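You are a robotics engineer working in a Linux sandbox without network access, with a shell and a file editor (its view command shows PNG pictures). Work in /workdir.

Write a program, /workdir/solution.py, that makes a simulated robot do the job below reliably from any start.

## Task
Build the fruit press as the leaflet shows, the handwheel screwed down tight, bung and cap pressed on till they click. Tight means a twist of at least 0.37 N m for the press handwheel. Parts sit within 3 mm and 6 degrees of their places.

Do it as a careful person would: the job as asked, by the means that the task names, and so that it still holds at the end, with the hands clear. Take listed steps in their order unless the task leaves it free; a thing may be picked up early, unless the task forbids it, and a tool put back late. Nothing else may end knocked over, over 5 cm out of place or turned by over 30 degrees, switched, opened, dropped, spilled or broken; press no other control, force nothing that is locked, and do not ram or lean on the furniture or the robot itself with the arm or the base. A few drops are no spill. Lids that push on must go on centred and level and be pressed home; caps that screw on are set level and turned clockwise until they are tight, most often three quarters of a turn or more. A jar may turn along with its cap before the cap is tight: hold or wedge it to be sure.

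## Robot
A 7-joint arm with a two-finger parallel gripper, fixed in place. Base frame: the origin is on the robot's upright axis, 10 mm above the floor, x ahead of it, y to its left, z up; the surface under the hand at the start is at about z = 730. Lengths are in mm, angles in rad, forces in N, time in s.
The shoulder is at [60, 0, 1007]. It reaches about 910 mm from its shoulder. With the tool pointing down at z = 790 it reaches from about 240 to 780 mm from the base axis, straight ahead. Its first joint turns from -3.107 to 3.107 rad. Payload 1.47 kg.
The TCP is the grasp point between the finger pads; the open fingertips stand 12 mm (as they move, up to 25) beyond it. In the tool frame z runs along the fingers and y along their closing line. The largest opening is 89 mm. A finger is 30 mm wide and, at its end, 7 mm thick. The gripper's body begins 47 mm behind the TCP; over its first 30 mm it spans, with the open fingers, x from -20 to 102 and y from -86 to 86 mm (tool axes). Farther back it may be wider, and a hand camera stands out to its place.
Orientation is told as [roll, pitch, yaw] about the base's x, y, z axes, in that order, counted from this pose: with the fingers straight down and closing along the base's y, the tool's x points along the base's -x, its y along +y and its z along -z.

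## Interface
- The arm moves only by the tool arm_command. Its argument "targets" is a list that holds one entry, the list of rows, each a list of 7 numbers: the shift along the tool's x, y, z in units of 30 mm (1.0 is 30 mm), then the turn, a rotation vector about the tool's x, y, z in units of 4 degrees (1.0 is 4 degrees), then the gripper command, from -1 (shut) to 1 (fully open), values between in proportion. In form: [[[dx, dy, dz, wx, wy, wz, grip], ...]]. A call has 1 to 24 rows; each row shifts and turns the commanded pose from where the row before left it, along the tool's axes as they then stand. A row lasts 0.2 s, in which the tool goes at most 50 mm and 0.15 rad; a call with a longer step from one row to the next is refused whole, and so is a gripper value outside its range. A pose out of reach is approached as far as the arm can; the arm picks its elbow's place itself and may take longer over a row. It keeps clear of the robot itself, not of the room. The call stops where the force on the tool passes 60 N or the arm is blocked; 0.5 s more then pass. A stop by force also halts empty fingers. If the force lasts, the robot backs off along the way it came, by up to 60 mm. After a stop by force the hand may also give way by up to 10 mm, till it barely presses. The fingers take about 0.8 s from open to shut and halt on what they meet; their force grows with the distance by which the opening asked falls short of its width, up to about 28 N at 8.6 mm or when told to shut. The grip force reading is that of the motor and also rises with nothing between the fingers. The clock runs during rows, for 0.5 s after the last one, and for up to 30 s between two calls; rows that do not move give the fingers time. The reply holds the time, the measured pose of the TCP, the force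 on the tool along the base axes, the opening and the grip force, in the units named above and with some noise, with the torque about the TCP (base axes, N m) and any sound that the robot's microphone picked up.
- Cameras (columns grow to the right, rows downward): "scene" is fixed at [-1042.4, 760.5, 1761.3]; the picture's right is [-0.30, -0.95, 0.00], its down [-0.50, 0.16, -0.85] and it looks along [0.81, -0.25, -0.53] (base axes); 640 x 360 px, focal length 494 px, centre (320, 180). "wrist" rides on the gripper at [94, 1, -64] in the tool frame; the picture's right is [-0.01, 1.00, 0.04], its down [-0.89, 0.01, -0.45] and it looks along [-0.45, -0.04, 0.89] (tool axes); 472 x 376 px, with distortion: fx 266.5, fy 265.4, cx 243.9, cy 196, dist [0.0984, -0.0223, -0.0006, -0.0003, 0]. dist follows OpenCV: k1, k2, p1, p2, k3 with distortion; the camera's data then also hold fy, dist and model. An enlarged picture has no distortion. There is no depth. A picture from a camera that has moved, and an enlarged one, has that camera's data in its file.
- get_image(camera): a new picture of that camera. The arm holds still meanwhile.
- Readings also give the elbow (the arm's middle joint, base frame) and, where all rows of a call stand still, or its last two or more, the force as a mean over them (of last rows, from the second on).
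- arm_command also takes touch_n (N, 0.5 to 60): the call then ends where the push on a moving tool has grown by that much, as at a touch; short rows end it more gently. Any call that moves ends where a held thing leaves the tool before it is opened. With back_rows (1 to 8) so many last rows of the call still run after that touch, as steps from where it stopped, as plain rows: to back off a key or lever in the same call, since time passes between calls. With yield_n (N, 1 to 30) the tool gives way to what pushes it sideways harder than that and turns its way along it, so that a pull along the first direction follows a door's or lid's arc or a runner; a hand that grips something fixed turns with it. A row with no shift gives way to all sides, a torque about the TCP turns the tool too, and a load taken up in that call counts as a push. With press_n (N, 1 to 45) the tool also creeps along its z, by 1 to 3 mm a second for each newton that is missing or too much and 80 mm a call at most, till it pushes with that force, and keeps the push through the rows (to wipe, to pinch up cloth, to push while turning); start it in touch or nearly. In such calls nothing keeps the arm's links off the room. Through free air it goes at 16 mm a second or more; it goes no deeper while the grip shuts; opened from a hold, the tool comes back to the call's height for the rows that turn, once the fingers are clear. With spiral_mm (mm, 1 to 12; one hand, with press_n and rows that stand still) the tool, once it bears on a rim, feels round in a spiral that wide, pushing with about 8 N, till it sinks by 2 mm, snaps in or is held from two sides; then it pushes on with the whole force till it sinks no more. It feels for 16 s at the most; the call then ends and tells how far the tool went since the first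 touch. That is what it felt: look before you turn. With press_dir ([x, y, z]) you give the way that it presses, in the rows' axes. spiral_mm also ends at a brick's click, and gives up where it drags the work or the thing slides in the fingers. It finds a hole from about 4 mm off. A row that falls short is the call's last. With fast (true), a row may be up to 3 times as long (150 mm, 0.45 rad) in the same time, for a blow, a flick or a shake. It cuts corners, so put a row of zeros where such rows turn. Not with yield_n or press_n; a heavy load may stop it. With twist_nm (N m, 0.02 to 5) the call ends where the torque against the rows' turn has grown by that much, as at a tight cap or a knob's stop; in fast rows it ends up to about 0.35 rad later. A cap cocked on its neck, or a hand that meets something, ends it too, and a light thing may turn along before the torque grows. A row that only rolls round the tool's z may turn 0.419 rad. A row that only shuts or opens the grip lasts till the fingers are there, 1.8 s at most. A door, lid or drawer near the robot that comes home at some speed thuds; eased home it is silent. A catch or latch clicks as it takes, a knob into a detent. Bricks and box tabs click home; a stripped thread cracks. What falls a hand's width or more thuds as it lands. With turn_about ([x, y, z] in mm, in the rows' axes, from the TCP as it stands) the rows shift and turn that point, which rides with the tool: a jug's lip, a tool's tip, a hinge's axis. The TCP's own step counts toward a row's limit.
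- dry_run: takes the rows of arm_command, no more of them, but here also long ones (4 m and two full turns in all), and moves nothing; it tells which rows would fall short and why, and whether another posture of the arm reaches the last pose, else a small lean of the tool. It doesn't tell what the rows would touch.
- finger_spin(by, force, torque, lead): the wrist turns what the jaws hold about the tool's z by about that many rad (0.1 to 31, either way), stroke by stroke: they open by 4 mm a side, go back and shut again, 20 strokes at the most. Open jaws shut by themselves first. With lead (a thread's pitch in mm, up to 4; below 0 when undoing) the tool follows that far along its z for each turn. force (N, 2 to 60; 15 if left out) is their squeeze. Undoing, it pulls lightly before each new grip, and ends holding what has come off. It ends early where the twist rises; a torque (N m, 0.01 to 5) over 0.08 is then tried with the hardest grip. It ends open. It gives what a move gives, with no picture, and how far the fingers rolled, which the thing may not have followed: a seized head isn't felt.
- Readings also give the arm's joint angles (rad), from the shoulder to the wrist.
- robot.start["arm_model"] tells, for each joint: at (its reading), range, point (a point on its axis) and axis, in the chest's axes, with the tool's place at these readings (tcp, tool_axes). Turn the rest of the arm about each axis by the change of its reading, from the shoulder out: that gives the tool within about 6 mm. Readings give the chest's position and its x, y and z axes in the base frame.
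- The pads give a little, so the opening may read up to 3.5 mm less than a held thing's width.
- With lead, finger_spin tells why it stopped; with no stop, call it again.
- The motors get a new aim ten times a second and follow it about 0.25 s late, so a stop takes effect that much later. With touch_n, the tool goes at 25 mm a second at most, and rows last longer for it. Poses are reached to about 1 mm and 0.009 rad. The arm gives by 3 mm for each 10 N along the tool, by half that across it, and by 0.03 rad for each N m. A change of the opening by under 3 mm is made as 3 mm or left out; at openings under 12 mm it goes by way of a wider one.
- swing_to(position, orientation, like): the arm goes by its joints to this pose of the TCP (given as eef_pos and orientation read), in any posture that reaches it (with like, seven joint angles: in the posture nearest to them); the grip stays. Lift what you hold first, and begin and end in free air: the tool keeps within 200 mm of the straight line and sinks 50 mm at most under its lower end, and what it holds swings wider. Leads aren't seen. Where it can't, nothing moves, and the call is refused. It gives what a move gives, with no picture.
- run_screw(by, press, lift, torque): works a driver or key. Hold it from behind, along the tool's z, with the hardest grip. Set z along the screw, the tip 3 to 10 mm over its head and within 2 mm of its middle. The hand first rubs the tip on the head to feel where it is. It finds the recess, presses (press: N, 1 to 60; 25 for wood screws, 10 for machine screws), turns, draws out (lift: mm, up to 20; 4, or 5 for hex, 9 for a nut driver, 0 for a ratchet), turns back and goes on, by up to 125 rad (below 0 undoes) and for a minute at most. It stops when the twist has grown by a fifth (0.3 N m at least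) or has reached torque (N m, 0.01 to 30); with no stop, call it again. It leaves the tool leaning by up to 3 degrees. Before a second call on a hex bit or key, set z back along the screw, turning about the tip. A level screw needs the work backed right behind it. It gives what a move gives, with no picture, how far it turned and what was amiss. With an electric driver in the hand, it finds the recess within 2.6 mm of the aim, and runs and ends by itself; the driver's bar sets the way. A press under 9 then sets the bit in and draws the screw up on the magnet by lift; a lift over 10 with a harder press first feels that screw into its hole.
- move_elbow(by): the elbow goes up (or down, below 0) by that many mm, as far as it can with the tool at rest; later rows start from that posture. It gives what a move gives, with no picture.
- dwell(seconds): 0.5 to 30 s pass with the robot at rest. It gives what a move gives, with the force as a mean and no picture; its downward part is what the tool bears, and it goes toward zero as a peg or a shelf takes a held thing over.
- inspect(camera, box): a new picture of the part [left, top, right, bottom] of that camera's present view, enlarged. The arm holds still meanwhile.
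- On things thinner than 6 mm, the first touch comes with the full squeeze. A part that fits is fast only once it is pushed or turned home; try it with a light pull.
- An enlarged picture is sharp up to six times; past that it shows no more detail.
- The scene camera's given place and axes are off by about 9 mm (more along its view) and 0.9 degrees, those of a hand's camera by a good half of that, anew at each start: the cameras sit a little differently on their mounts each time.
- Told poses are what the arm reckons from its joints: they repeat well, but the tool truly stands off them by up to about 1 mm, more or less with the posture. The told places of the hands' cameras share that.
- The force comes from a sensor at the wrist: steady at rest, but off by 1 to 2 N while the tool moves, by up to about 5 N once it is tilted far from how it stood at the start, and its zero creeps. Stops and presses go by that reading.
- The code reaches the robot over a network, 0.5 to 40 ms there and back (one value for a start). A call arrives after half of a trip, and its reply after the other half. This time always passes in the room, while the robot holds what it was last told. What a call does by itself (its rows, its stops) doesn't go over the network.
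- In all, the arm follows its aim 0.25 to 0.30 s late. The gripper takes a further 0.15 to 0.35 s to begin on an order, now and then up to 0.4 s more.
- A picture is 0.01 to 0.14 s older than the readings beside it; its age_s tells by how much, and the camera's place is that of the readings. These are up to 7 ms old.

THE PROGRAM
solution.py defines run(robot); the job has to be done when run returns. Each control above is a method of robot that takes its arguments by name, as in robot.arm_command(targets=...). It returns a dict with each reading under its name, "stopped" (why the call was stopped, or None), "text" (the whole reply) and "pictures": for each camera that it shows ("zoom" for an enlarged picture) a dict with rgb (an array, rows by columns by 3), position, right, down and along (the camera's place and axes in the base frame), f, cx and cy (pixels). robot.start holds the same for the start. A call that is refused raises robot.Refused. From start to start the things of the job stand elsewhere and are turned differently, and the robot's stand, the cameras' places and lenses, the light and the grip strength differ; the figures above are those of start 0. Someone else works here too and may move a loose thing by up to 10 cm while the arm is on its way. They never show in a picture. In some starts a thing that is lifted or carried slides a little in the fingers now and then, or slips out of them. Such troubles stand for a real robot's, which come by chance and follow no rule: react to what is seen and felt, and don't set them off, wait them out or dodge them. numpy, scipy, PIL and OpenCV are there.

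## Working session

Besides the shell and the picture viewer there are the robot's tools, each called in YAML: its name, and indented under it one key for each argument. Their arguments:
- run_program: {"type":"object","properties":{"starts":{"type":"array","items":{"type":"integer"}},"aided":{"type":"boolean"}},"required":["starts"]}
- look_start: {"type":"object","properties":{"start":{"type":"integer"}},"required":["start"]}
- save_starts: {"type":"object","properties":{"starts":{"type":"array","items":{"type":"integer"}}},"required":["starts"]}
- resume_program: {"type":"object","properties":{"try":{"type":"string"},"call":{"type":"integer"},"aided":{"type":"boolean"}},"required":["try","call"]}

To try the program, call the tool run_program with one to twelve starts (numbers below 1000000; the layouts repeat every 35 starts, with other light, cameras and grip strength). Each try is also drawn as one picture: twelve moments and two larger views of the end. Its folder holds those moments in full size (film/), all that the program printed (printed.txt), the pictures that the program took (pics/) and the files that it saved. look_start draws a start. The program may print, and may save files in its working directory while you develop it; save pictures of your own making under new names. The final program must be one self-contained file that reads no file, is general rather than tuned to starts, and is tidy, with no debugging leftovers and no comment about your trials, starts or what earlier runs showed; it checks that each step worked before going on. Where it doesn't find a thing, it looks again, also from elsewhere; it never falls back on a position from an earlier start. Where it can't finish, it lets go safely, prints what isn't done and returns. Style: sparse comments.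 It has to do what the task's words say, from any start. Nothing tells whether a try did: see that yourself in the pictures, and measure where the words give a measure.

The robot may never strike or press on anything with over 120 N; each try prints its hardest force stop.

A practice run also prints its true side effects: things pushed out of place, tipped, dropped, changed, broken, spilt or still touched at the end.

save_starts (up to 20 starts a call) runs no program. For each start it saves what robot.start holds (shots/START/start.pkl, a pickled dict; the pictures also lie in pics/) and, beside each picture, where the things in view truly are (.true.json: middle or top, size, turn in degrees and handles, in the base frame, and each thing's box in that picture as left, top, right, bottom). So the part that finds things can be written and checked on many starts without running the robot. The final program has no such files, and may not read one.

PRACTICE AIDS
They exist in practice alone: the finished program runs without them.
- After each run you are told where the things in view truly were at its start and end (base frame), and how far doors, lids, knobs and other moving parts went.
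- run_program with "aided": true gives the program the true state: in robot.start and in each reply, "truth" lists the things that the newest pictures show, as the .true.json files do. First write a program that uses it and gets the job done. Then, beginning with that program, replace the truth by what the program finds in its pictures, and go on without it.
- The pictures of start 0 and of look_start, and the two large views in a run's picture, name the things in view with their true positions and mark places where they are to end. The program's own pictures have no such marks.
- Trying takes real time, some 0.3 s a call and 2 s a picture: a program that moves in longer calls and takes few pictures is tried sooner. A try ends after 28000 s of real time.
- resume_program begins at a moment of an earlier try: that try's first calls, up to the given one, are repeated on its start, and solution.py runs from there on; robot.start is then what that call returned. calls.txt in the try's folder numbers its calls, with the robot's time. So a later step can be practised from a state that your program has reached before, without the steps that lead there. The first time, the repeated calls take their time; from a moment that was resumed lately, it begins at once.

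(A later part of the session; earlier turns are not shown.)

```bash
cd /workdir && sed -n '11,$p' runs/024_start0/printed.txt | cut -c1-420 | head -52; tail -n +110 runs/024_start0/calls.txt | head -40 | cut -c1-100
```

```text
bung 55.9 72 30
   plan 6.1 [  1.5 367.2 761.2   1.8  -0.6  -0.1] [  1.1 538.2 761.2   1.   -0.5   0.3]
   check bung 0.69 [0.  0.4 0.1] yaw 1.3 tilt 90.0 s 1.000
   grip w 35.7 of 38.6 [-0.8  0.7 -0.3] [-0.2 -0.2  0.2]
   hold 0.83 foot [ 0.1 -0.1  0.4] turn [-0.   0.4  0. ] s 1.011
   down [ 0.1 -0.6  0.5]
   plan 2.7 [  1.1 545.3 762.2  -0.6   0.3   0.5] [  1.1 516.5 759.   -0.1  -0.1  -1. ]
   check bung 0.63 [-0.5  1.4 -0.1] yaw 0.2 tilt 90.0 s 0.999
   grip w 19.7 of 20.8 [-0.4  0.2 -0.3] [-0.1  0.1  0.4]
   hold 0.59 foot [-0.   0.2 -0.3] turn [ 0.  -0.1 -0. ] s 0.982
   down [ 0.4 -0.1  0.2]
   plan 3.5 [  1.1 537.9 776.5  -0.1   0.    0. ] [  0.7 414.5 810.9  -0.1   0.    0. ]
   check bung 0.59 [ 0.7  0.1 -0.1] yaw 0.0 tilt 0.0 s 0.999
   grip w 19.7 of 20.8 [ 0.1  0.4 -0. ] [-0.1  0.   0.3]
   hold 0.53 foot [-0.2  0.1 -0. ] turn [ 0.  -0.3  0. ] s 0.994
   base 0.54 [0.2 0.4 0.1] -0.01
   press 10 [ 0.3  0.1 -4.1] [-3.3 -2.7  8.8] None
   heard snap 147.4
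   press 25 [ 0.3  0.3 -7.9] [-7.6 -6.5 20.9] None
   press 45 [ 0.3  0.3 -8.1] [-15.6 -13.3  42.9] None
grid 150.8 137 32
   plan 3.5 [ -0.1 539.7 765.8  -0.1  -0.1  -0.7] [  0.8 488.  856.9   0.1   0.   -0.7]
   follow stopped: t: 152.3
eef_pos: [381.3, 263.6, 809.4]
orientation: [0.002, 0.0, -2.578]
ft_force: [0.3, 0.1, 0.6]
moment: [-0.01, 0.01, 0.0]
width: 28.9
grasp_force: 0.7
joint angles: [1.199, 0.113, -0.506, 2.436, 0.094, 0.609, 0.054]
elbow: [111.9, 64.0, 1293.1]
joints allow a turn about the tool's z of: [3.491, -3.142]
chest position: [-0.0, 0.0, 1007.2]
chest axes: [[1.0, 0.0, 0.0], [0.0, 1.0, 0.0], [0.0, 0.
drain grid: stopped in row 3: the force on the tool passed its limit at 60 N (the readings are from after the stop); the commanded pose is now the measured one
   plan 3.5 [ -0.1 539.7 765.8  -0.1  -0.1  -0.7] [  0.8 488.  856.9   0.1   0.   -0.7]
   check drain grid 0.59 [ 0.1  1.  -0. ] yaw 0.0 tilt 0.0 s 0.999
   grip w 23.5 of 24.0 [-0.   0.3 -0.2] [-0.1  0.1  0. ]
   hold 0.71 foot [0.1 0.3 0.2] turn [ 0.  -0.3  0. ] s 1.010
   base 0.64 [0.2 0.8 0.4] -0.00
   probe [0. 0. 0.] False [-0.1  0.1 -6. ] [ 0.2  0.  -0.9]
   lower -4.1 [ 0.4 -0.2 -1. ]
stave 180.5 160 33
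   dry would fall short: row 5, 6, 7, 8, 9, 10, 11 (row 5: joint 1 at its end (1 is at the shoulder); short by 12.0 mm and 0.017 rad; another posture of the arm reaches the last
   dry would fall short: row 5, 6, 7, 8, 9, 10, 11 (row 5: joint 1 at its end (1 is at the shoulder); short by 12.0 mm and 0.017 rad; another posture of the arm reaches the last
   dry would fall short: row 4, 5, 6, 7, 8, 9, 10, 11, 12 (row 4: joint 1 at its end (1 is at the shoulder); short by 10.0 mm and 0.035 rad; another posture of the arm reaches t
   dry would fall short: row 4, 5, 6, 7, 8, 9, 10, 11, 12 (row 4: joint 1 at its end (1 is at the shoulder); short by 10.0 mm and 0.035 rad; another posture of the arm reaches t
   dry would fall short: row 5, 6, 7, 8, 9, 10, 11, 12 (row 5: joint 1 at its end (1 is at the shoulder); short by 10.0 mm and 0.017 rad; another posture of the arm reaches the 
   dry would fall short: row 5, 6, 7, 8, 9, 10, 11, 12 (row 5: joint 1 at its end (1 is at the shoulder); short by 10.0 mm and 0.017 rad; another posture of the arm reaches the 
   dry would fall short: row 6, 7, 8, 9, 10, 11 (row 6: joint 1 at its end (1 is at the shoulder); short by 19.0 mm and 0.035 rad; another posture of the arm reaches the last po
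   dry would fall short: row 6, 7, 8, 9, 10, 11 (row 6: joint 1 at its end (1 is at the shoulder); short by 19.0 mm and 0.035 rad; another posture of the arm reaches the last po
   dry would fall short: row 4, 5, 6, 7, 8, 9, 10, 11, 12 (row 4: joint 1 at its end (1 is at the shoulder); short by 10.0 mm and 0.035 rad; another posture of the arm reaches t
110 132.3 s arm_command
111 132.4 s inspect
112 133.3 s arm_command
113 135.1 s arm_command
114 136.3 s arm_command
115 137.5 s arm_command
116 140.6 s arm_command
117 141.8 s arm_command
118 141.8 s inspect
119 141.9 s inspect
120 142.8 s arm_command
121 144.7 s arm_command
122 146.1 s arm_command
123 147.4 s arm_command
124 148.8 s arm_command
125 150.8 s arm_command
126 151.2 s dry_run
127 151.2 s dry_run
128 152.3 s arm_command
129 152.5 s dry_run
130 152.6 s dry_run
131 153.8 s arm_command
132 155.2 s swing_to
133 159.1 s arm_command
134 159.2 s inspect
135 160.2 s arm_command
136 161.7 s arm_command
137 163.1 s arm_command
138 164.3 s arm_command
139 169.1 s arm_command
140 169.9 s arm_command
141 169.9 s inspect
142 170.0 s inspect
143 171.0 s arm_command
144 173.0 s arm_command
145 177.4 s arm_command
146 179.3 s arm_command
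147 180.5 s arm_command
148 180.7 s dry_run
149 180.7 s dry_run
```

```bash
cd /workdir && ls && wc -l dev/src/*.py dev/*.py
```

```text
dev
pics
runs
shots
solution.py
start0
   156 dev/src/a_geom.py
   105 dev/src/b_arm.py
   160 dev/src/c_view.py
   183 dev/src/d_solids.py
   130 dev/src/e_find.py
    86 dev/src/f_bench.py
   106 dev/src/g_mover.py
   233 dev/src/h_handler.py
   101 dev/src/i_steps.py
    11 dev/src/z_dbg.py
     6 dev/build.py
    78 dev/cal0.py
    69 dev/data.py
    10 dev/dv.py
    28 dev/e1.py
    17 dev/e10.py
    29 dev/e11.py
     9 dev/e12.py
    19 dev/e2.py
     8 dev/e3.py
    19 dev/e4.py
    25 dev/e5.py
    37 dev/e6.py
    29 dev/e7.py
    22 dev/e8.py
    40 dev/e9.py
    52 dev/lib0.py
    49 dev/lib1.py
    47 dev/meas.py
    32 dev/mock.py
    14 dev/mont.py
    17 dev/show.py
  1287 dev/sol.py
  3214 total
```

```bash
cd /workdir && cat dev/src/a_geom.py dev/src/b_arm.py dev/src/c_view.py
```

```text
"""Builds the fruit press: bung, grid, staves, hoop, plate, blocks, thrust ring, handwheel, cap.

Lengths are in mm, angles in rad. The hand camera is calibrated on the table's grain, every
part is found by fitting its outline, and moves are checked against a model of the table top.
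"""
import collections
import functools
import itertools

import cv2
import numpy as np
from scipy.ndimage import maximum_filter1d
from scipy.optimize import least_squares
from scipy.spatial.transform import Rotation

UP = np.array([0.0, 0.0, 1.0])
SHOULDER = np.array([60.0, 0.0, 1007.0])
FINGERS_DOWN = np.diag([-1.0, 1.0, -1.0])
DEG = np.pi / 180
CORNERS = np.array(list(itertools.product((-1, 1), repeat=3)))
np.set_printoptions(suppress=True, linewidth=170, precision=1)  #dbg


class Trouble(Exception):
    """A step did not work."""


class Dropped(Trouble):
    """The held part left the fingers."""


class OutOfReach(Trouble):
    """The arm could not get there."""


class Missing(Trouble):
    """A part is not where it was."""


def unit(v):
    return v / np.maximum(np.linalg.norm(v, axis=-1, keepdims=True), 1e-9)


def wrap(angle):
    return (angle + np.pi) % (2 * np.pi) - np.pi


def heading(angle):
    return np.stack([np.cos(angle), np.sin(angle), np.zeros_like(angle, float)], -1)


def turn(vector):
    return cv2.Rodrigues(np.array(vector, float))[0]


def turn_vector(matrix):
    return Rotation.from_matrix(matrix).as_rotvec()


def yawed(angle):
    return turn([0, 0, angle])


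def swing(a, b):
    """The shortest rotation vector that takes direction a to direction b."""
    axis = np.cross(a, b)
    return unit(axis) * np.arctan2(np.linalg.norm(axis), a @ b)


def azimuth(p):
    return np.arctan2(p[1] - SHOULDER[1], p[0] - SHOULDER[0])


def apart(a, b):
    return np.linalg.norm((a - b)[..., :2], axis=-1)


def polar(angle, radius, z):
    return SHOULDER * [1, 1, 0] + radius * heading(angle) + z * UP


class Pose:
    def __init__(self, p=(0, 0, 0), R=np.eye(3)):
        self.p, self.R = np.array(p, float), R

    def __matmul__(self, other):
        if isinstance(other, Pose):
            return Pose(self @ other.p, self.R @ other.R)
        return np.asarray(other) @ self.R.T + self.p

    def __add__(self, shift):
        return Pose(self.p + shift, self.R)

    def inv(self):
        return Pose(-self.R.T @ self.p, self.R.T)

    @property
    def yaw(self):
        return np.arctan2(self.R[1, 0], self.R[0, 0])

    @property
    def tilt(self):
        return np.arccos(np.clip(self.R[2, 2], -1, 1))


def hand_axes(yaw, lean=0.0):
    """Tool axes with the camera toward yaw; a positive lean raises the camera."""
    return yawed(yaw + np.pi) @ turn([0, lean, 0]) @ FINGERS_DOWN


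def to_arm_coordinates(pose):
    """Azimuth, radius, height, roll and tilt, in which straight paths avoid the wrist's stop."""
    angle, tilt = azimuth(pose.p), swing(-UP, pose.R[:, 2])
    roll = wrap(Pose(R=turn(-tilt) @ pose.R).yaw - angle)
    return np.r_[angle, apart(pose.p, SHOULDER), pose.p[2], roll, (yawed(-angle) @ tilt)[:2]]


def from_arm_coordinates(c):
    return Pose(polar(*c[:3]), turn(yawed(c[0]) @ [c[4], c[5], 0]) @ hand_axes(c[0] + c[3]))


def wrist_centre(pose):
    flange = pose.p - 247 * pose.R[:, 2]
    across = heading(azimuth(flange) + np.pi / 2)
    return flange - 76 * unit(np.cross(pose.R[:, 2], across))


def stretch(pose):
    return np.linalg.norm(wrist_centre(pose) - SHOULDER)


def in_reach(pose, limit=640):
    wrist = wrist_centre(pose) - SHOULDER
    return 235 < np.linalg.norm(wrist) < limit and np.hypot(*wrist[:2]) > 190 and abs(to_arm_coordinates(pose)[3]) < 2.55


def within_reach(c):
    """The pose at these arm coordinates, moved in or out as far as the arm needs."""
    for _ in range(60):
        pose = from_arm_coordinates(c)
        far, near = stretch(pose) > 642, apart(wrist_centre(pose), SHOULDER) < 190
        if not far and not near:
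            break
        c[1] += -5 if far else 5
    return pose


def upright_posture(pose):
    """Rough joint angles that reach the pose with the elbow straight up."""
    upper, fore, upper_bend, fore_bend = 297.7, 351.2, 0.177, 0.2225
    wrist, c = wrist_centre(pose) - SHOULDER, to_arm_coordinates(pose)
    span = min(np.linalg.norm(wrist), upper + fore - 1)
    shoulder = (np.arctan2(np.hypot(*wrist[:2]), wrist[2]) - upper_bend
                - np.arccos((upper ** 2 + span ** 2 - fore ** 2) / (2 * upper * span)))
    elbow = np.arccos((span ** 2 - upper ** 2 - fore ** 2) / (2 * upper * fore)) + upper_bend + fore_bend
    return np.array([np.arctan2(wrist[1], wrist[0]), shoulder, 0, elbow, 0, np.pi - shoulder - elbow + c[5], -c[3]])
class Arm:
    """Turns poses into rows, and keeps an estimate of the pose that the arm was last told."""

    def __init__(self, robot):
        self.robot = robot
        self.grip = 1.0
        self.heard = ""
        self.read(robot.start)
        self.resync()

    def read(self, reply):
        self.reply = reply
        axes = Rotation.from_euler("xyz", reply["orientation"]).as_matrix() @ FINGERS_DOWN
        self.pose = Pose(reply["eef_pos"], axes)
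        self.width = reply["width"]
        self.force = np.array(reply.get("mean force", reply["ft_force"]))
        self.heard += reply.get("heard") or ""
        if reply.get("heard"): print("   heard", reply["heard"], reply["t"])  #dbg
        return reply

    def resync(self):
        self.aim, self.shift_doubt, self.turn_doubt = self.pose, 1.0, 1.0

    def rows(self, poses, step, angle):
        rows, at = [], self.aim
        for pose in poses:
            shift, spin = pose.p - at.p, turn_vector(at.R.T @ pose.R)
            n = int(max(np.linalg.norm(shift) / step, np.linalg.norm(spin) / angle)) + 1
            for k in range(n):
                along = (at.R @ turn(spin * k / n)).T @ shift / n
                rows.append(np.r_[along / 30, spin / n / (4 * DEG), self.grip].tolist())
            at = pose
        return rows

    def can_follow(self, poses):
        picks = np.unique(np.linspace(0, len(poses) - 1, 24).round().astype(int))
        try:
            reply = self.robot.dry_run(targets=[self.rows([poses[k] for k in picks], 4000, 7)])
        except self.robot.Refused:
            return False
        if "would fall short" in reply["text"]: print("   dry", reply["text"][:170])  #dbg
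        return "would fall short" not in reply["text"]

    def send(self, rows, **options):
        """Runs rows and returns why they stopped, if they did."""
        for k in range(0, len(rows), 24):
            reply = self.read(self.robot.arm_command(targets=[rows[k:k + 24]], **options))
            why = reply["stopped"]
            if why and "left the tool" in why:
                self.resync()
                raise Dropped("it slipped out of the fingers")
            if why or "out of reach" in reply["text"]:
                return why or "out of reach"
        return None

    def follow(self, poses, step=30.0):
        """Moves through free air."""
        way = np.linalg.norm(poses[-1].p - self.aim.p)
        why = self.send(self.rows(poses, step, 0.14))
        if why:
            self.resync()
            print("   follow stopped:", self.reply["text"][:400])  #dbg
            raise (Trouble if "force" in why or "blocked" in why else OutOfReach)(why)
        goal = poses[-1]
        self.shift_doubt += self.turn_doubt * (way / 150) ** 2 + 0.02
        self.turn_doubt += 0.01
        if np.linalg.norm(self.pose.p - goal.p) > 2.5:
            self.shift_doubt += 5
        self.shift_doubt /= 1 + self.shift_doubt
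        self.turn_doubt /= 1 + self.turn_doubt
        self.aim = Pose(goal.p + self.shift_doubt * (self.pose.p - goal.p),
                        turn(self.turn_doubt * turn_vector(self.pose.R @ goal.R.T)) @ goal.R)

    def straighten(self):
        """Brings the elbow upright while the tool stays put."""
        angles = Rotation.from_matrix(self.aim.R @ FINGERS_DOWN).as_euler("xyz")
        try:
            self.read(self.robot.swing_to(position=self.aim.p.tolist(), orientation=angles.tolist(),
                                          like=upright_posture(self.aim).tolist()))
        except self.robot.Refused:
            return
        self.resync()

    def feel(self, shift, force, step=4.9):
        """Moves straight until the push grows by force; tells whether it touched."""
        start, way = self.aim, unit(shift)
        why = self.send(self.rows([start + shift], step, 1), touch_n=force)
        self.aim = start + (way * ((self.pose.p - start.p) @ way) if why else shift)
        if why and "as much as was asked" not in why:
            self.resync()
            raise Trouble(why)
        return bool(why)

    def press(self, force, rows=4, **options):
        """Pushes straight down with that force."""
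        down = (self.aim.R.T @ -UP).tolist()
        self.send([[0] * 6 + [self.grip]] * rows, press_n=force, press_dir=down, **options)
        self.resync()

    def jaws(self, opening):
        self.grip = float(np.clip(opening / 44.5 - 1, -1, 1))
        self.read(self.robot.arm_command(targets=[[[0] * 6 + [self.grip]]]))

    def rest(self):
        self.read(self.robot.dwell(seconds=0.5))
def camera_pose(picture):
    u, _, v = np.linalg.svd(np.array([picture["right"], picture["down"], picture["along"]]).T)
    return Pose(picture["position"], u @ v)


class View:
    """An undistorted picture with its camera."""

    def __init__(self, picture, correction):
        self.rgb = picture["rgb"]
        self.f, self.centre = picture["f"], np.array([picture["cx"], picture["cy"]]) - 0.5
        self.told = camera_pose(picture)
        self.camera = self.told @ correction
        self.tone = np.log(cv2.GaussianBlur(self.rgb.astype(np.float32), (0, 0), 0.8) + 20)
        self.clear = np.zeros(self.rgb.shape[:2], np.uint8)
        self.clear[2:-2, 2:-2] = 1

    def project(self, points):
        c = (points - self.camera.p) @ self.camera.R
        return c[..., :2] / np.maximum(c[..., 2:], 1.0) * self.f + self.centre

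    def at_pixels(self, uv):
        """Log colours at a 2-D array of pixels, and where these are usable."""
        uv = uv.astype(np.float32)
        return (cv2.remap(self.tone, uv, None, cv2.INTER_LINEAR, borderMode=cv2.BORDER_REPLICATE),
                cv2.remap(self.clear, uv, None, cv2.INTER_NEAREST) > 0)

    def sample(self, points):
        return self.at_pixels(self.project(points))

    def hide(self, corners):
        outline = cv2.convexHull(self.project(corners).clip(-2e4, 2e4).astype(np.int32))
        cv2.fillConvexPoly(self.clear, outline, 0)


class HandCamera:
    def __init__(self, arm):
        self.arm = arm
        self.lens = arm.robot.start["pictures"]["wrist"]
        self.told_mount = arm.pose.inv() @ camera_pose(self.lens)
        self.correction = Pose()

    @property
    def mount(self):
        return self.told_mount @ self.correction

    def standpoint(self, target, distance, roll, slant=0.0):
        """The tool pose that shows target clear of the fingers, slant away from straight down."""
        axes = hand_axes(azimuth(target) + roll, 0.3 + slant)
        ray = np.array([-np.sin(0.3), 0, np.cos(0.3)])
        return Pose(target - axes @ (self.mount.p + distance * ray), axes)

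    def take(self, box=(0, 0, 1, 1)):
        height, width = self.lens["rgb"].shape[:2]
        box = (np.clip(box, 0, 1) * [width, height, width, height]).round().astype(int).tolist()
        picture = self.arm.robot.inspect(camera="wrist", box=box)["pictures"]["zoom"]
        view = View(picture, self.correction)
        view.tool = view.told @ self.told_mount.inv()
        for solid in finger_solids(self.arm.width):
            view.hide(view.tool @ solid.corners(1.0 if self.correction.p.any() else 7.0))
        return view

    def zoom(self, target, radius):
        c = (self.arm.pose @ self.mount).inv() @ target
        size = np.array(self.lens["rgb"].shape[1::-1])
        depth = max(c[2], 30.0)
        half = max(self.lens["f"] * radius * np.linalg.norm(c) / depth ** 2, 31)
        middle = c[:2] / depth * self.lens["f"] + [self.lens["cx"], self.lens["cy"]]
        middle = np.clip(middle, 20, size - 20)
        return self.take(np.r_[(middle - half) / size, (middle + half) / size])


def level_grid(low, high, pitch, z):
    x, y = np.meshgrid(np.arange(low[0], high[0], pitch), np.arange(low[1], high[1], pitch))
    return np.dstack([x, y, np.full_like(x, z)])


def blur(image, sigma):
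    return cv2.GaussianBlur(image, (0, 0), sigma)


def grain_matches(views, centre, z, search):
    """Pairs of camera rays that show the same patch of the table."""
    pitch, half = 1.3, 12
    reach = half + search
    grid = level_grid(centre - 340, centre + 340, pitch, z)
    grains = []
    for view in views:
        tone, usable = view.sample(grid)
        band = blur(tone.mean(2), 0.6) - blur(tone.mean(2), 3)
        usable = cv2.erode(usable.astype(np.uint8), np.ones((2 * half + 3,) * 2, np.uint8))
        usable = np.pad(usable[reach:-reach, reach:-reach], reach)
        grains.append((band / np.sqrt(blur(band * band, 4) + 1e-4), usable))
    matches = []
    for i, (a, usable) in enumerate(grains):
        spots = cv2.goodFeaturesToTrack(a, 90, 0.05, 18, mask=usable, blockSize=15)
        for x, y in [] if spots is None else spots[:, 0].astype(int):
            patch = a[y - half:y + half + 1, x - half:x + half + 1]
            for j, (b, seen) in enumerate(grains):
                if i == j or not seen[y, x]:
                    continue
                window = b[y - reach:y + reach + 1, x - reach:x + reach + 1]
                score = cv2.matchTemplate(window, patch, cv2.TM_CCOEFF_NORMED)
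                _, best, _, (u, v) = cv2.minMaxLoc(score)
                if best < 0.65 or min(u, v) == 0 or max(u, v) == 2 * search:
                    continue
                before, after = score[[v, v - 1], [u - 1, u]], score[[v, v + 1], [u + 1, u]]
                peak = [u, v] + (after - before) / (4 * best - 2 * (after + before) + 1e-9)
                other = grid[y, x] + pitch * np.r_[peak - search, 0]
                matches.append([i, j, *(views[i].camera.inv() @ grid[y, x]), *(views[j].camera.inv() @ other)])
    return np.array(matches)


def calibrate(views, centre, z):
    """The camera's true seat on the hand and the table's height, from overlapping views."""
    told_p, told_R = np.array([v.told.p for v in views]), np.array([v.told.R for v in views])
    x = guess = np.r_[np.zeros(6), z]
    spread = np.array([5, 5, 5, 0.01, 0.01, 0.01, 20])

    def gaps(x):
        places, axes = told_p + told_R @ x[:3], told_R @ turn(x[3:6])
        hits, heights = [], 0
        for side in (0, 1):
            k = matches[:, side].astype(int)
            rays = np.einsum("nij,nj->ni", axes[k], matches[:, 2 + 3 * side:5 + 3 * side])
            hits.append(places[k, :2] + rays[:, :2] * (x[6] - places[k, 2:]) / rays[:, 2:])
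            heights = heights + places[k, 2:] - x[6]
        return np.r_[((hits[0] - hits[1]) * 800 / heights).ravel(), (x - guess) / spread]

    for search, tolerances in ((22, (6, 1.5)), (6, (0.8,)), (3, (0.4,))):
        matches = grain_matches(views, centre, x[6], search)
        if len(matches) < 60:
            raise Trouble("the table shows too little to calibrate the camera")
        for tolerance in tolerances:
            x = least_squares(gaps, x, loss="cauchy", f_scale=tolerance, x_scale=spread).x
        correction = Pose(x[:3], turn(x[3:6]))
        for view in views:
            view.camera = view.told @ correction
    print("cal", len(matches), x * [1, 1, 1, 1e3, 1e3, 1e3, 1], round(np.median(abs(gaps(x))), 2))  #dbg
    return correction, x[6]


def redness(tone):
    return tone[..., 0] - tone[..., 1]


def reddest_disc(views, z):
    """Roughly where the press's tray is, and how well it stands out."""
    grid = level_grid([-300, -950], [1000, 950], 5.0, z)
    total, count = 0, 1e-3
    for view in views:
        tone, usable = view.sample(grid)
        if usable.any():
            red = redness(tone) - np.median(redness(tone)[usable])
            total, count = total + usable * red.clip(0, 0.7), count + usable
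    disc = cv2.getStructuringElement(cv2.MORPH_ELLIPSE, (43, 43)).astype(float)
    score = cv2.filter2D(total / count, -1, disc / disc.sum())
    score[abs(apart(grid, SHOULDER) - 550) > 300] = 0
    _, best, _, (x, y) = cv2.minMaxLoc(score)
    return grid[y, x], best
```

```bash
cd /workdir && cat dev/src/d_solids.py dev/src/e_find.py dev/src/f_bench.py
```

```text
class Box:
    def __init__(self, low, high):
        self.middle = (np.array(low, float) + high) / 2
        self.half = abs(self.middle - low)

    def corners(self, grow=0.0):
        return self.middle + (self.half + grow) * CORNERS

    def distance(self, points):
        d = abs(points - self.middle) - self.half
        return np.linalg.norm(d.clip(0), axis=-1) + d.max(-1).clip(None, 0)

    def surface(self, spacing):
        steps = [np.linspace(-1, 1, int(2 * half / spacing) + 2) for half in self.half]
        lattice = np.array(list(itertools.product(*steps)))
        return self.middle + self.half * lattice[abs(lattice).max(1) == 1]

    def edges(self, eye, spacing):
        """Rows of point and direction along the edges."""
        rows = []
        for axis, along in enumerate(np.eye(3)):
            starts = self.corners()[CORNERS[:, axis] < 0]
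            length = 2 * self.half[axis]
            points = (starts[:, None] + fractions(length, spacing) * length * along).reshape(-1, 3)
            rows.append(np.hstack([points, 0 * points + along]))
        return np.vstack(rows)


class Tube:
    def __init__(self, outer, inner, bottom, top):
        self.outer, self.inner, self.bottom, self.top = outer, inner, bottom, top

    def distance(self, points):
        r, z = np.hypot(points[..., 0], points[..., 1]), points[..., 2]
        across = np.maximum(r - self.outer, self.inner - r) if self.inner else r - self.outer
        along = np.maximum(z - self.top, self.bottom - z)
        return np.hypot(across.clip(0), along.clip(0)) + np.maximum(across, along).clip(None, 0)

    def edges(self, eye, spacing):
        rows = []
        for r, z in itertools.product({self.outer, self.inner} - {0}, (self.bottom, self.top)):
            a = 2 * np.pi * fractions(2 * np.pi * r, spacing)[:, 0]
            rows.append(np.c_[r * heading(a) + z * UP, heading(a + np.pi / 2)])
        if np.hypot(*eye[:2]) > self.outer:
            z = self.bottom + (self.top - self.bottom) * fractions(self.top - self.bottom, spacing)
            for side in (-1, 1):
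                a = np.arctan2(eye[1], eye[0]) + side * np.arccos(self.outer / np.hypot(*eye[:2]))
                rows.append(np.c_[self.outer * heading(a) + z * UP, 0 * z + UP])
        return np.vstack(rows)


class Copies:
    """A solid put at a pose, and repeated evenly round the z axis."""

    def __init__(self, solid, pose=Pose(), count=1):
        self.solid, self.pose, self.count = solid, pose, count

    def distance(self, points):
        if self.count > 1:
            angle = wrap(np.arctan2(points[..., 1], points[..., 0]) * self.count) / self.count
            points = np.hypot(points[..., :1], points[..., 1:2]) * heading(angle) + points * UP
        return self.solid.distance(self.pose.inv() @ points)

    def edges(self, eye, spacing):
        rows = []
        for k in range(self.count):
            pose = Pose(R=yawed(2 * np.pi * k / self.count)) @ self.pose
            own = self.solid.edges(pose.inv() @ eye, spacing)
            rows.append(np.c_[pose @ own[:, :3], own[:, 3:] @ pose.R.T])
        return np.vstack(rows)


def fractions(length, spacing):
    n = int(length / spacing) + 1
    return (np.arange(n)[:, None] + 0.5) / n


# Shapes at the kit's nominal size; the true size is measured on the base.
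FLOOR, SOCKET_TOP, SOCKET_RADIUS, DRAIN_RADIUS, DRAIN_TOP, SPINDLE_TOP = 33.0, 47.0, 57.0, 84.0, 42.7, 188.0
RACK_SLOTS = [np.array([x, y, 6.0]) for x in (-84, -42, 0, 42, 84) for y in (-32, 32)]
STAVE = Box([-5, -14, 0], [5, 14, 90])
RACK = Box([-105, -64, 0], [105, 64, 19])
SHAPES = {
    "base": [Tube(106.6, 100.7, 28, 51.5), Tube(103, 0, 29, FLOOR), Tube(6, 0, 30, 186.6), Tube(4.6, 0, 180, SPINDLE_TOP),
             Copies(Tube(11.1, 8.55, 30, DRAIN_TOP), Pose([DRAIN_RADIUS, 0, 0])),
             *[Copies(Box([x0, y0, 30], [x1, y1, SOCKET_TOP]), count=10) for x0, x1, y0, y1 in
               ((62.8, 67.2, -8.7, 8.7), (47, 51.4, -8.7, 8.7), (53, 61, 14.9, 17.3), (53, 61, -17.3, -14.9))]],
    "bung": [Tube(10.35, 0, 9, 36), Tube(8, 0, 1.2, 38), Tube(6.8, 0, 0, 5)],
    "drain grid": [Tube(43.5, 9, 0, 2.6), Tube(11.8, 7, 0, 16)],
    "stave": [STAVE],
    "hoop": [Tube(65.5, 54.7, 17.5, 20.5), Tube(69, 65, 0, 18)],
    "pressing plate": [Tube(48, 12, 0, 13), Tube(17.4, 6.7, 0, 60)],
    "block": [Tube(25.7, 6.8, 0, 20)],
    "thrust ring": [Tube(17, 6.6, 0, 8)],
    "handwheel": [Tube(13.7, 6.2, 0, 18), Copies(Tube(6.6, 0, 0, 18), Pose([21.3, 0, 0]), 6)],
    "cap": [Tube(10.65, 0, 0, 20)],
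    "rack": [RACK],
    "full rack": [RACK, *[Copies(STAVE, Pose(slot)) for slot in RACK_SLOTS]],
    "leaflet": [Copies(Box([0, -240, 0], [5, 240, 340]), Pose(R=turn([0, 29 * DEG, 0]))), Box([100, -230, 0], [230, 230, 170])],
}


class Thing:
    def __init__(self, kind, pose, size):
        self.kind, self.pose, self.size = kind, pose, size
        self.solids = SHAPES[kind]
        self.frame = np.vstack([solid.edges(UP, 6.0)[:, :3] for solid in self.solids])
        self.bounds = Box(self.frame.min(0), self.frame.max(0))
        self.mapped = None, None, None
        self.faint = False

    def at(self, points):
        return self.pose @ (self.size * np.asarray(points, float))

    @property
    def middle(self):
        return self.at(self.bounds.middle)

    @property
    def radius(self):
        return self.size * np.linalg.norm(self.frame - self.bounds.middle, axis=1).max()

    def distance(self, points):
        own = self.pose.inv() @ points / self.size
        return self.size * np.min([solid.distance(own) for solid in self.solids], axis=0)

    def outline(self, eye, spacing, others=()):
        """Points and directions of the edges that show from eye."""
        own_eye = self.pose.inv() @ eye / self.size
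        edges = np.vstack([solid.edges(own_eye, spacing) for solid in self.solids])
        points, along = self.at(edges[:, :3]), edges[:, 3:] @ self.pose.R.T
        rays = unit(eye - points)
        shows = np.linalg.norm(np.cross(along, rays), axis=1) > 0.3
        for thing in (self, *others):
            nearest = ((thing.middle - points) * rays).sum(1)
            miss = np.linalg.norm(points + nearest[:, None] * rays - thing.middle, axis=1)
            chord = np.sqrt((thing.radius ** 2 - miss ** 2).clip(0))
            way = (nearest - chord).clip(0)
            for k in range(30):
                live = np.flatnonzero(shows & (way < nearest + chord))
                if not len(live):
                    break
                gap = thing.distance(points[live] + way[live, None] * rays[live])
                shows[live] = gap > -0.1
                way[live] += np.maximum(gap + 0.3, 0.7 + 0.25 * k)
        return points[shows], along[shows]

    def heights(self):
        """The corner and the heights of a map of the thing from above, in cells of 1 mm."""
        if self.mapped[0] is not self.pose:
            points = self.at(self.frame)
            low, high = points.min(0), points.max(0)
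            grid = level_grid((low - 20).round(), high + 20, 1.0, high[2])
            probes = grid.reshape(-1, 3)
            live = np.arange(len(probes))
            while len(live):
                gap = self.distance(probes[live])
                probes[live, 2] -= gap.clip(0)
                probes[live[probes[live, 2] < low[2]], 2] = 0
                live = live[(gap > 0.4) & (probes[live, 2] > 0)]
            self.mapped = self.pose, grid[0, 0, :2].astype(int), grid[..., 2].astype(np.float32)
        return self.mapped[1:]


def fingertip(opening):
    """How far the fingertips stand beyond the TCP."""
    return float(np.interp(opening, [25, 50, 70, 89], [25.5, 23.3, 19.3, 12.9]))


def finger_solids(opening):
    tip, y = fingertip(opening), opening / 2
    parts = ((15, y, y + 7, tip - 18, tip), (16, y, y + 13, tip - 62, tip - 15),
             (17, y * 0.7, y + 26, tip - 75, tip - 42))
    return [Box([-x, side * y0, z0], [x, side * y1, z1]) for x, y0, y1, z0, z1 in parts for side in (-1, 1)]


@functools.lru_cache(None)
def hand_cloud(opening):
    """Points on the fingers, the gripper's body and the flange."""
    body = [Box([-23, -53, -45], [23, 53, -80]), Box([-38, -53, -100], [38, 53, -150]),
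            Box([-58, -35, -73], [-20, 35, -118]), Box([-17, -opening / 2 - 40, -40], [17, opening / 2 + 40, -85]),
            Box([-48, -48, -150], [48, 48, -290])]
    return np.vstack([box.surface(4) for box in finger_solids(opening)] + [box.surface(9) for box in body])
class EdgeMap:
    """Edge directions on level planes over a patch of the table, fused from many views."""

    def __init__(self, views, low, high, table, pitch=1.5):
        self.grid, self.pitch, self.levels = level_grid(low, high, pitch, table), pitch, {}
        self.views, self.windows = views, []
        for view in views:
            seen = view.sample(self.grid[::8, ::8])[1] | view.sample(self.grid[::8, ::8] + 100 * UP)[1]
            x, y, w, h = 8 * np.array(cv2.boundingRect(seen.astype(np.uint8)))
            if min(w, h) > 8:
                self.windows.append((view, np.s_[y:y + h, x:x + w]))

    def level(self, z):
        """Doubled edge angles as two channels, then the colour as three."""
        if z not in self.levels:
            total = np.zeros(self.grid.shape[:2] + (6,), np.float32)
            for view, window in self.windows:
                tone, usable = view.sample(self.grid[window] + z * UP)
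                gx, gy = cv2.Sobel(tone, -1, 1, 0) / 4, cv2.Sobel(tone, -1, 0, 1) / 4
                xx, yy, xy = (np.einsum("ijk,ijk->ij", a, b) for a, b in ((gx, gx), (gy, gy), (gx, gy)))
                energy = np.maximum(xx + yy, 0.5 * cv2.dilate(xx + yy, None)) + 0.015
                usable = cv2.erode(usable.astype(np.float32), None)
                total[window] += usable[..., None] * np.dstack([(xx - yy) / energy, 2 * xy / energy, tone, usable])
            self.levels[z] = total[..., :5] / np.maximum(total[..., 5:], min(len(self.windows), 1.4) or 1)
        return self.levels[z]

    def tint(self, colour, width):
        """From 0 to 1, how far patches up to that width stand out toward a colour."""
        kernel = np.ones((int(width / self.pitch),) * 2, np.uint8)
        image = blur(self.level(12)[..., 2:] @ colour, 3 / self.pitch)
        ground = cv2.morphologyEx(image, cv2.MORPH_OPEN, kernel)
        usual = np.median([np.median(view.tone[::8, ::8] @ colour) for view in self.views])
        excess = image - ground - (ground - usual - 0.4).clip(0)
        return blur(excess, width / self.pitch / 14).clip(0, 1) ** 2

    def correlate(self, image, points, weights):
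        cells = points[:, :2] / self.pitch
        half = int(abs(cells).max()) + 2
        x, y = (cells.round().astype(int) + half).T
        result = []
        for channel, weight in zip(cv2.split(image), weights):
            kernel = np.zeros((2 * half + 1,) * 2, np.float32)
            np.add.at(kernel, (y, x), weight)
            result.append(cv2.filter2D(channel, -1, kernel, borderType=cv2.BORDER_CONSTANT))
        return result

    def match(self, points, along):
        """For each cell, how well an outline round the origin fits when shifted there."""
        doubled = 2 * np.arctan2(along[:, 0], -along[:, 1])
        heights, score = 3 * (points[:, 2] / 3).round(), 0
        for z in np.unique(heights):
            here = heights == z
            if here.mean() > 0.04:
                weights = np.cos(doubled[here]), np.sin(doubled[here])
                score = score + sum(self.correlate(self.level(z)[..., :2], points[here], weights))
        return score / len(points)

    def candidates(self, model, yaws, count, weight=1.0):
        """The best places and their scores for a thing that rests as the model does."""
        points, along = model.outline(1e4 * UP, self.pitch)
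        best, best_yaw = np.zeros(self.grid.shape[:2]), 0
        for yaw in yaws:
            score = self.match(points @ yawed(-yaw), along @ yawed(-yaw)) * weight
            best, best_yaw = np.maximum(best, score), np.where(score > best, yaw, best_yaw)
        found = []
        for _ in range(count):
            _, score, _, (x, y) = cv2.minMaxLoc(best)
            found.append((score, Thing(model.kind, Pose(self.grid[y, x], yawed(best_yaw[y, x])) @ model.pose, model.size)))
            cv2.circle(best, (x, y), int(15 / self.pitch), 0, -1)
        return found


def edge_profiles(thing, view, reach, others):
    """Colour steps across the thing's outline, and how shift, turn and growth move that outline."""
    points, along = thing.outline(view.camera.p, np.clip(thing.radius / 30, 1, 2.5), others)
    rays = unit(points - view.camera.p)
    across = unit(np.cross(rays, along))
    line = points[:, None] + np.linspace(-1.2, 1.2, 49)[:, None] * reach * across[:, None]
    if not len(points):
        return np.zeros((0, 41)), np.zeros((0, 7))
    tones, usable = zip(*[view.sample(line + step * along[:, None]) for step in (-0.8, -0.4, 0, 0.4, 0.8)])
    tone = cv2.GaussianBlur(np.mean(tones, 0), (7, 1), 1.2)
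    lag = int(np.clip(round(10 / reach), 1, 4))
    steps = np.linalg.norm(np.roll(tone, lag, 1) - np.roll(tone, -lag, 1), axis=2)[:, 4:-4]
    arm = points - thing.pose.p
    motion = np.c_[across, np.cross(arm, across), (arm * across).sum(1)]
    keep = np.all(usable, axis=(0, 2))
    return steps[keep], motion[keep]


def fit(thing, views, freedom, reaches=(4, 2, 1.5), others=()):
    """Moves thing onto its edges in the views, and returns the share of its outline that shows.

    The rows of freedom are likely changes: shift, turn about the thing's origin and growth.
    """
    views = [view for view in views if view.sample(thing.at(thing.frame)[None])[1].mean() > 0.1]
    if not views:
        return 0.0
    done, support = np.zeros(len(freedom)), 0.0
    random = np.random.default_rng(0)
    for reach in reaches:
        steps, motion = map(np.vstack, zip(*[edge_profiles(thing, view, reach, others) for view in views]))
        if len(steps) < 25:
            return 0.0
        slope, rows, pitch = motion @ freedom.T, np.arange(len(steps)), reach / 20
        merit = steps / (steps.max(1, keepdims=True) + 0.08)
        merit = np.pad(merit - merit.mean(1, keepdims=True), ((0, 0), (1, 1)))
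        spread = np.linalg.cholesky(np.linalg.inv(slope.T @ slope / len(slope) * (4 / reach) ** 2 + np.eye(len(done))))
        some, x = rows[::len(rows) // 700 + 1], np.zeros(len(done))
        for scale in (1, 0.5, 0.2):
            trials = np.vstack([x, x + scale * random.normal(size=(500, len(x))) @ spread.T])
            cells = (slope[some] @ trials.T / pitch + 21.5).clip(0, 42).astype(int)
            x = trials[np.argmax(merit[some[:, None], cells].mean(0) - 0.002 * ((trials + done) ** 2).sum(1))]
        left, middle, right = steps[:, :-2], steps[:, 1:-1], steps[:, 2:]
        places = pitch * (np.arange(-19, 20) + (right - left) / np.maximum(4 * middle - 2 * (left + right), 1e-6))
        peaks = ((middle > left) & (middle >= right)) * middle / (0.5 * middle.max(1, keepdims=True) + 0.5 * middle + 0.05)
        for _ in range(6):
            near = peaks / (1 + ((places - (slope @ x)[:, None]) / (0.3 * reach)) ** 2) ** 2
            pick = near.argmax(1)
            weighted = slope.T * near[rows, pick] * 200 / len(rows)
            x = np.linalg.solve(weighted @ slope + np.eye(len(x)), weighted @ places[rows, pick] - done)
        change, done, support = x @ freedom, done + x, near[rows, pick].mean()
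        thing.pose = Pose(thing.pose.p + change[:3], turn(change[3:6]) @ thing.pose.R)
        thing.size *= 1 + change[6]
    return support


def freedom(level=0.0, height=0.0, tilt=0.0, yaw=0.0, growth=0.0):
    rows = np.diag([level, level, height, tilt, tilt, yaw, growth])
    return rows[rows.any(1)]
# The colour by which a part stands out from the table, and how wide that patch is at most.
TINTS = {"pressing plate": ((12, -12, 0), 120), "block": ((12, -12, 0), 65), "thrust ring": ((0, 5, -5), 50),
         "handwheel": ((-0.4,) * 3, 70), "bung": ((-0.35,) * 3, 45), "drain grid": ((-0.8,) * 3, 22),
         "cap": ((1.6, -1.6, 0), 36)}
SYMMETRY = {"full rack": 2, "stave": 2, "handwheel": 6}


class Relief:
    """The heights of everything on the table, grown by a margin."""
    LOW, HIGH = np.array([-900, -1400]), np.array([1500, 1400])

    def __init__(self, things, table, margin):
        self.heights = np.full((self.HIGH - self.LOW)[::-1], table + 1, np.float32)
        kernel = cv2.getStructuringElement(cv2.MORPH_ELLIPSE, (2 * margin + 1,) * 2)
        for thing in things:
            corner, patch = thing.heights()
            x, y = corner - self.LOW
            window = self.heights[y:y + patch.shape[0], x:x + patch.shape[1]]
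            np.maximum(window, cv2.dilate(patch, kernel) + margin, out=window)

    def overlap(self, points):
        """How far the points have to rise to be clear."""
        x, y = (points[:, :2].round().astype(int).clip(self.LOW, self.HIGH - 1) - self.LOW).T
        return (self.heights[y, x] - points[:, 2]).max()


class Bench:
    """What is known to be on the table."""

    def __init__(self):
        self.table, self.size, self.base, self.things = 740.0, 1.0, None, []

    def find_base(self, views, near):
        edges = EdgeMap(views, near - 140, near + 140, self.table)
        close = apart(edges.grid, near) < 25
        sizes = np.arange(0.88, 1.12, 0.01)
        scores = [edges.candidates(Thing("base", Pose(), size), [0], 1, close)[0][0] for size in sizes]
        model = Thing("base", Pose(), sizes[np.argmax(scores)])
        score, self.base = edges.candidates(model, np.arange(0, 360, 2) * DEG, 1, close)[0]
        if score < 0.35:
            raise Trouble("the base was not found")
        fit(self.base, views, freedom(level=2, height=0.2, yaw=0.03, growth=0.01))
        self.size = self.base.size
        self.things = [self.base]

    def all(self, kind):
        return [thing for thing in self.things if thing.kind == kind]

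    def relief(self, margin, without=()):
        return Relief([thing for thing in self.things if thing not in without], self.table, margin)

    def find_leaflet(self, views):
        """By its foot: a long step from wood to white behind the base."""
        centre = self.base.pose.p
        edges = EdgeMap(views, centre - 520, centre + 520, self.table, 3.0)
        white = edges.level(0)[..., 2:] @ np.float32([-0.5, 0, 1.5])
        white[white < 1] = white.max()
        foot = np.array([[x, y, 0] for x in (-7, -4, 4, 7) for y in range(-213, 214, 3)])
        best = -np.inf, None
        for yaw in azimuth(centre) + np.arange(-30, 31) * DEG:
            ahead, aside, _ = np.moveaxis((edges.grid - centre) @ yawed(yaw), 2, 0)
            step = edges.correlate(white, foot @ yawed(-yaw), [np.sign(foot[:, 0])])[0]
            _, score, _, (x, y) = cv2.minMaxLoc(step * (abs(ahead - 225) < 100) * (abs(aside) < 150))
            if score > best[0]:
                best = score, Pose(edges.grid[y, x], yawed(yaw))
        self.things.append(Thing("leaflet", best[1], 1.0))

    def spot(self, kind, edges, rest=np.eye(3), height=0.0, without=()):
        """A score and the likeliest place for such a thing, where no other is known to be."""
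        model = Thing(kind, Pose(R=rest), self.size)
        model.pose += UP * (height - model.at(model.frame)[:, 2].min()) - model.middle * [1, 1, 0]
        narrow, wide = np.sort(np.ptp(model.at(model.frame)[:, :2], axis=0))
        x, y = np.moveaxis(edges.grid[..., :2].astype(int) - Relief.LOW, 2, 0)
        free = self.relief(0, without).heights[y, x] < self.table + height + 2
        room = cv2.distanceTransform(free.astype(np.uint8), cv2.DIST_L2, 5)
        weight = (room > 0.42 * narrow / edges.pitch) & (abs(apart(edges.grid, SHOULDER) - 580) < 370)
        if kind in TINTS:
            weight = weight * edges.tint(*TINTS[kind])
        lying = bool(model.pose.tilt > 1)
        span = 2 * np.pi / (1 if lying else SYMMETRY.get(kind, 360))
        found = []
        for score, thing in edges.candidates(model, np.arange(0, span, min(0.26, 16 / wide)), 3, weight):
            half_turn = Pose(thing.middle, yawed(np.pi)) @ Pose(-thing.middle)
            for twin in [thing] + lying * [Thing(kind, half_turn @ thing.pose, self.size)]:
                found.append((score * fit(twin, edges.views, freedom(level=3, yaw=0.1)), twin))
        return max(found, key=lambda entry: entry[0])
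```

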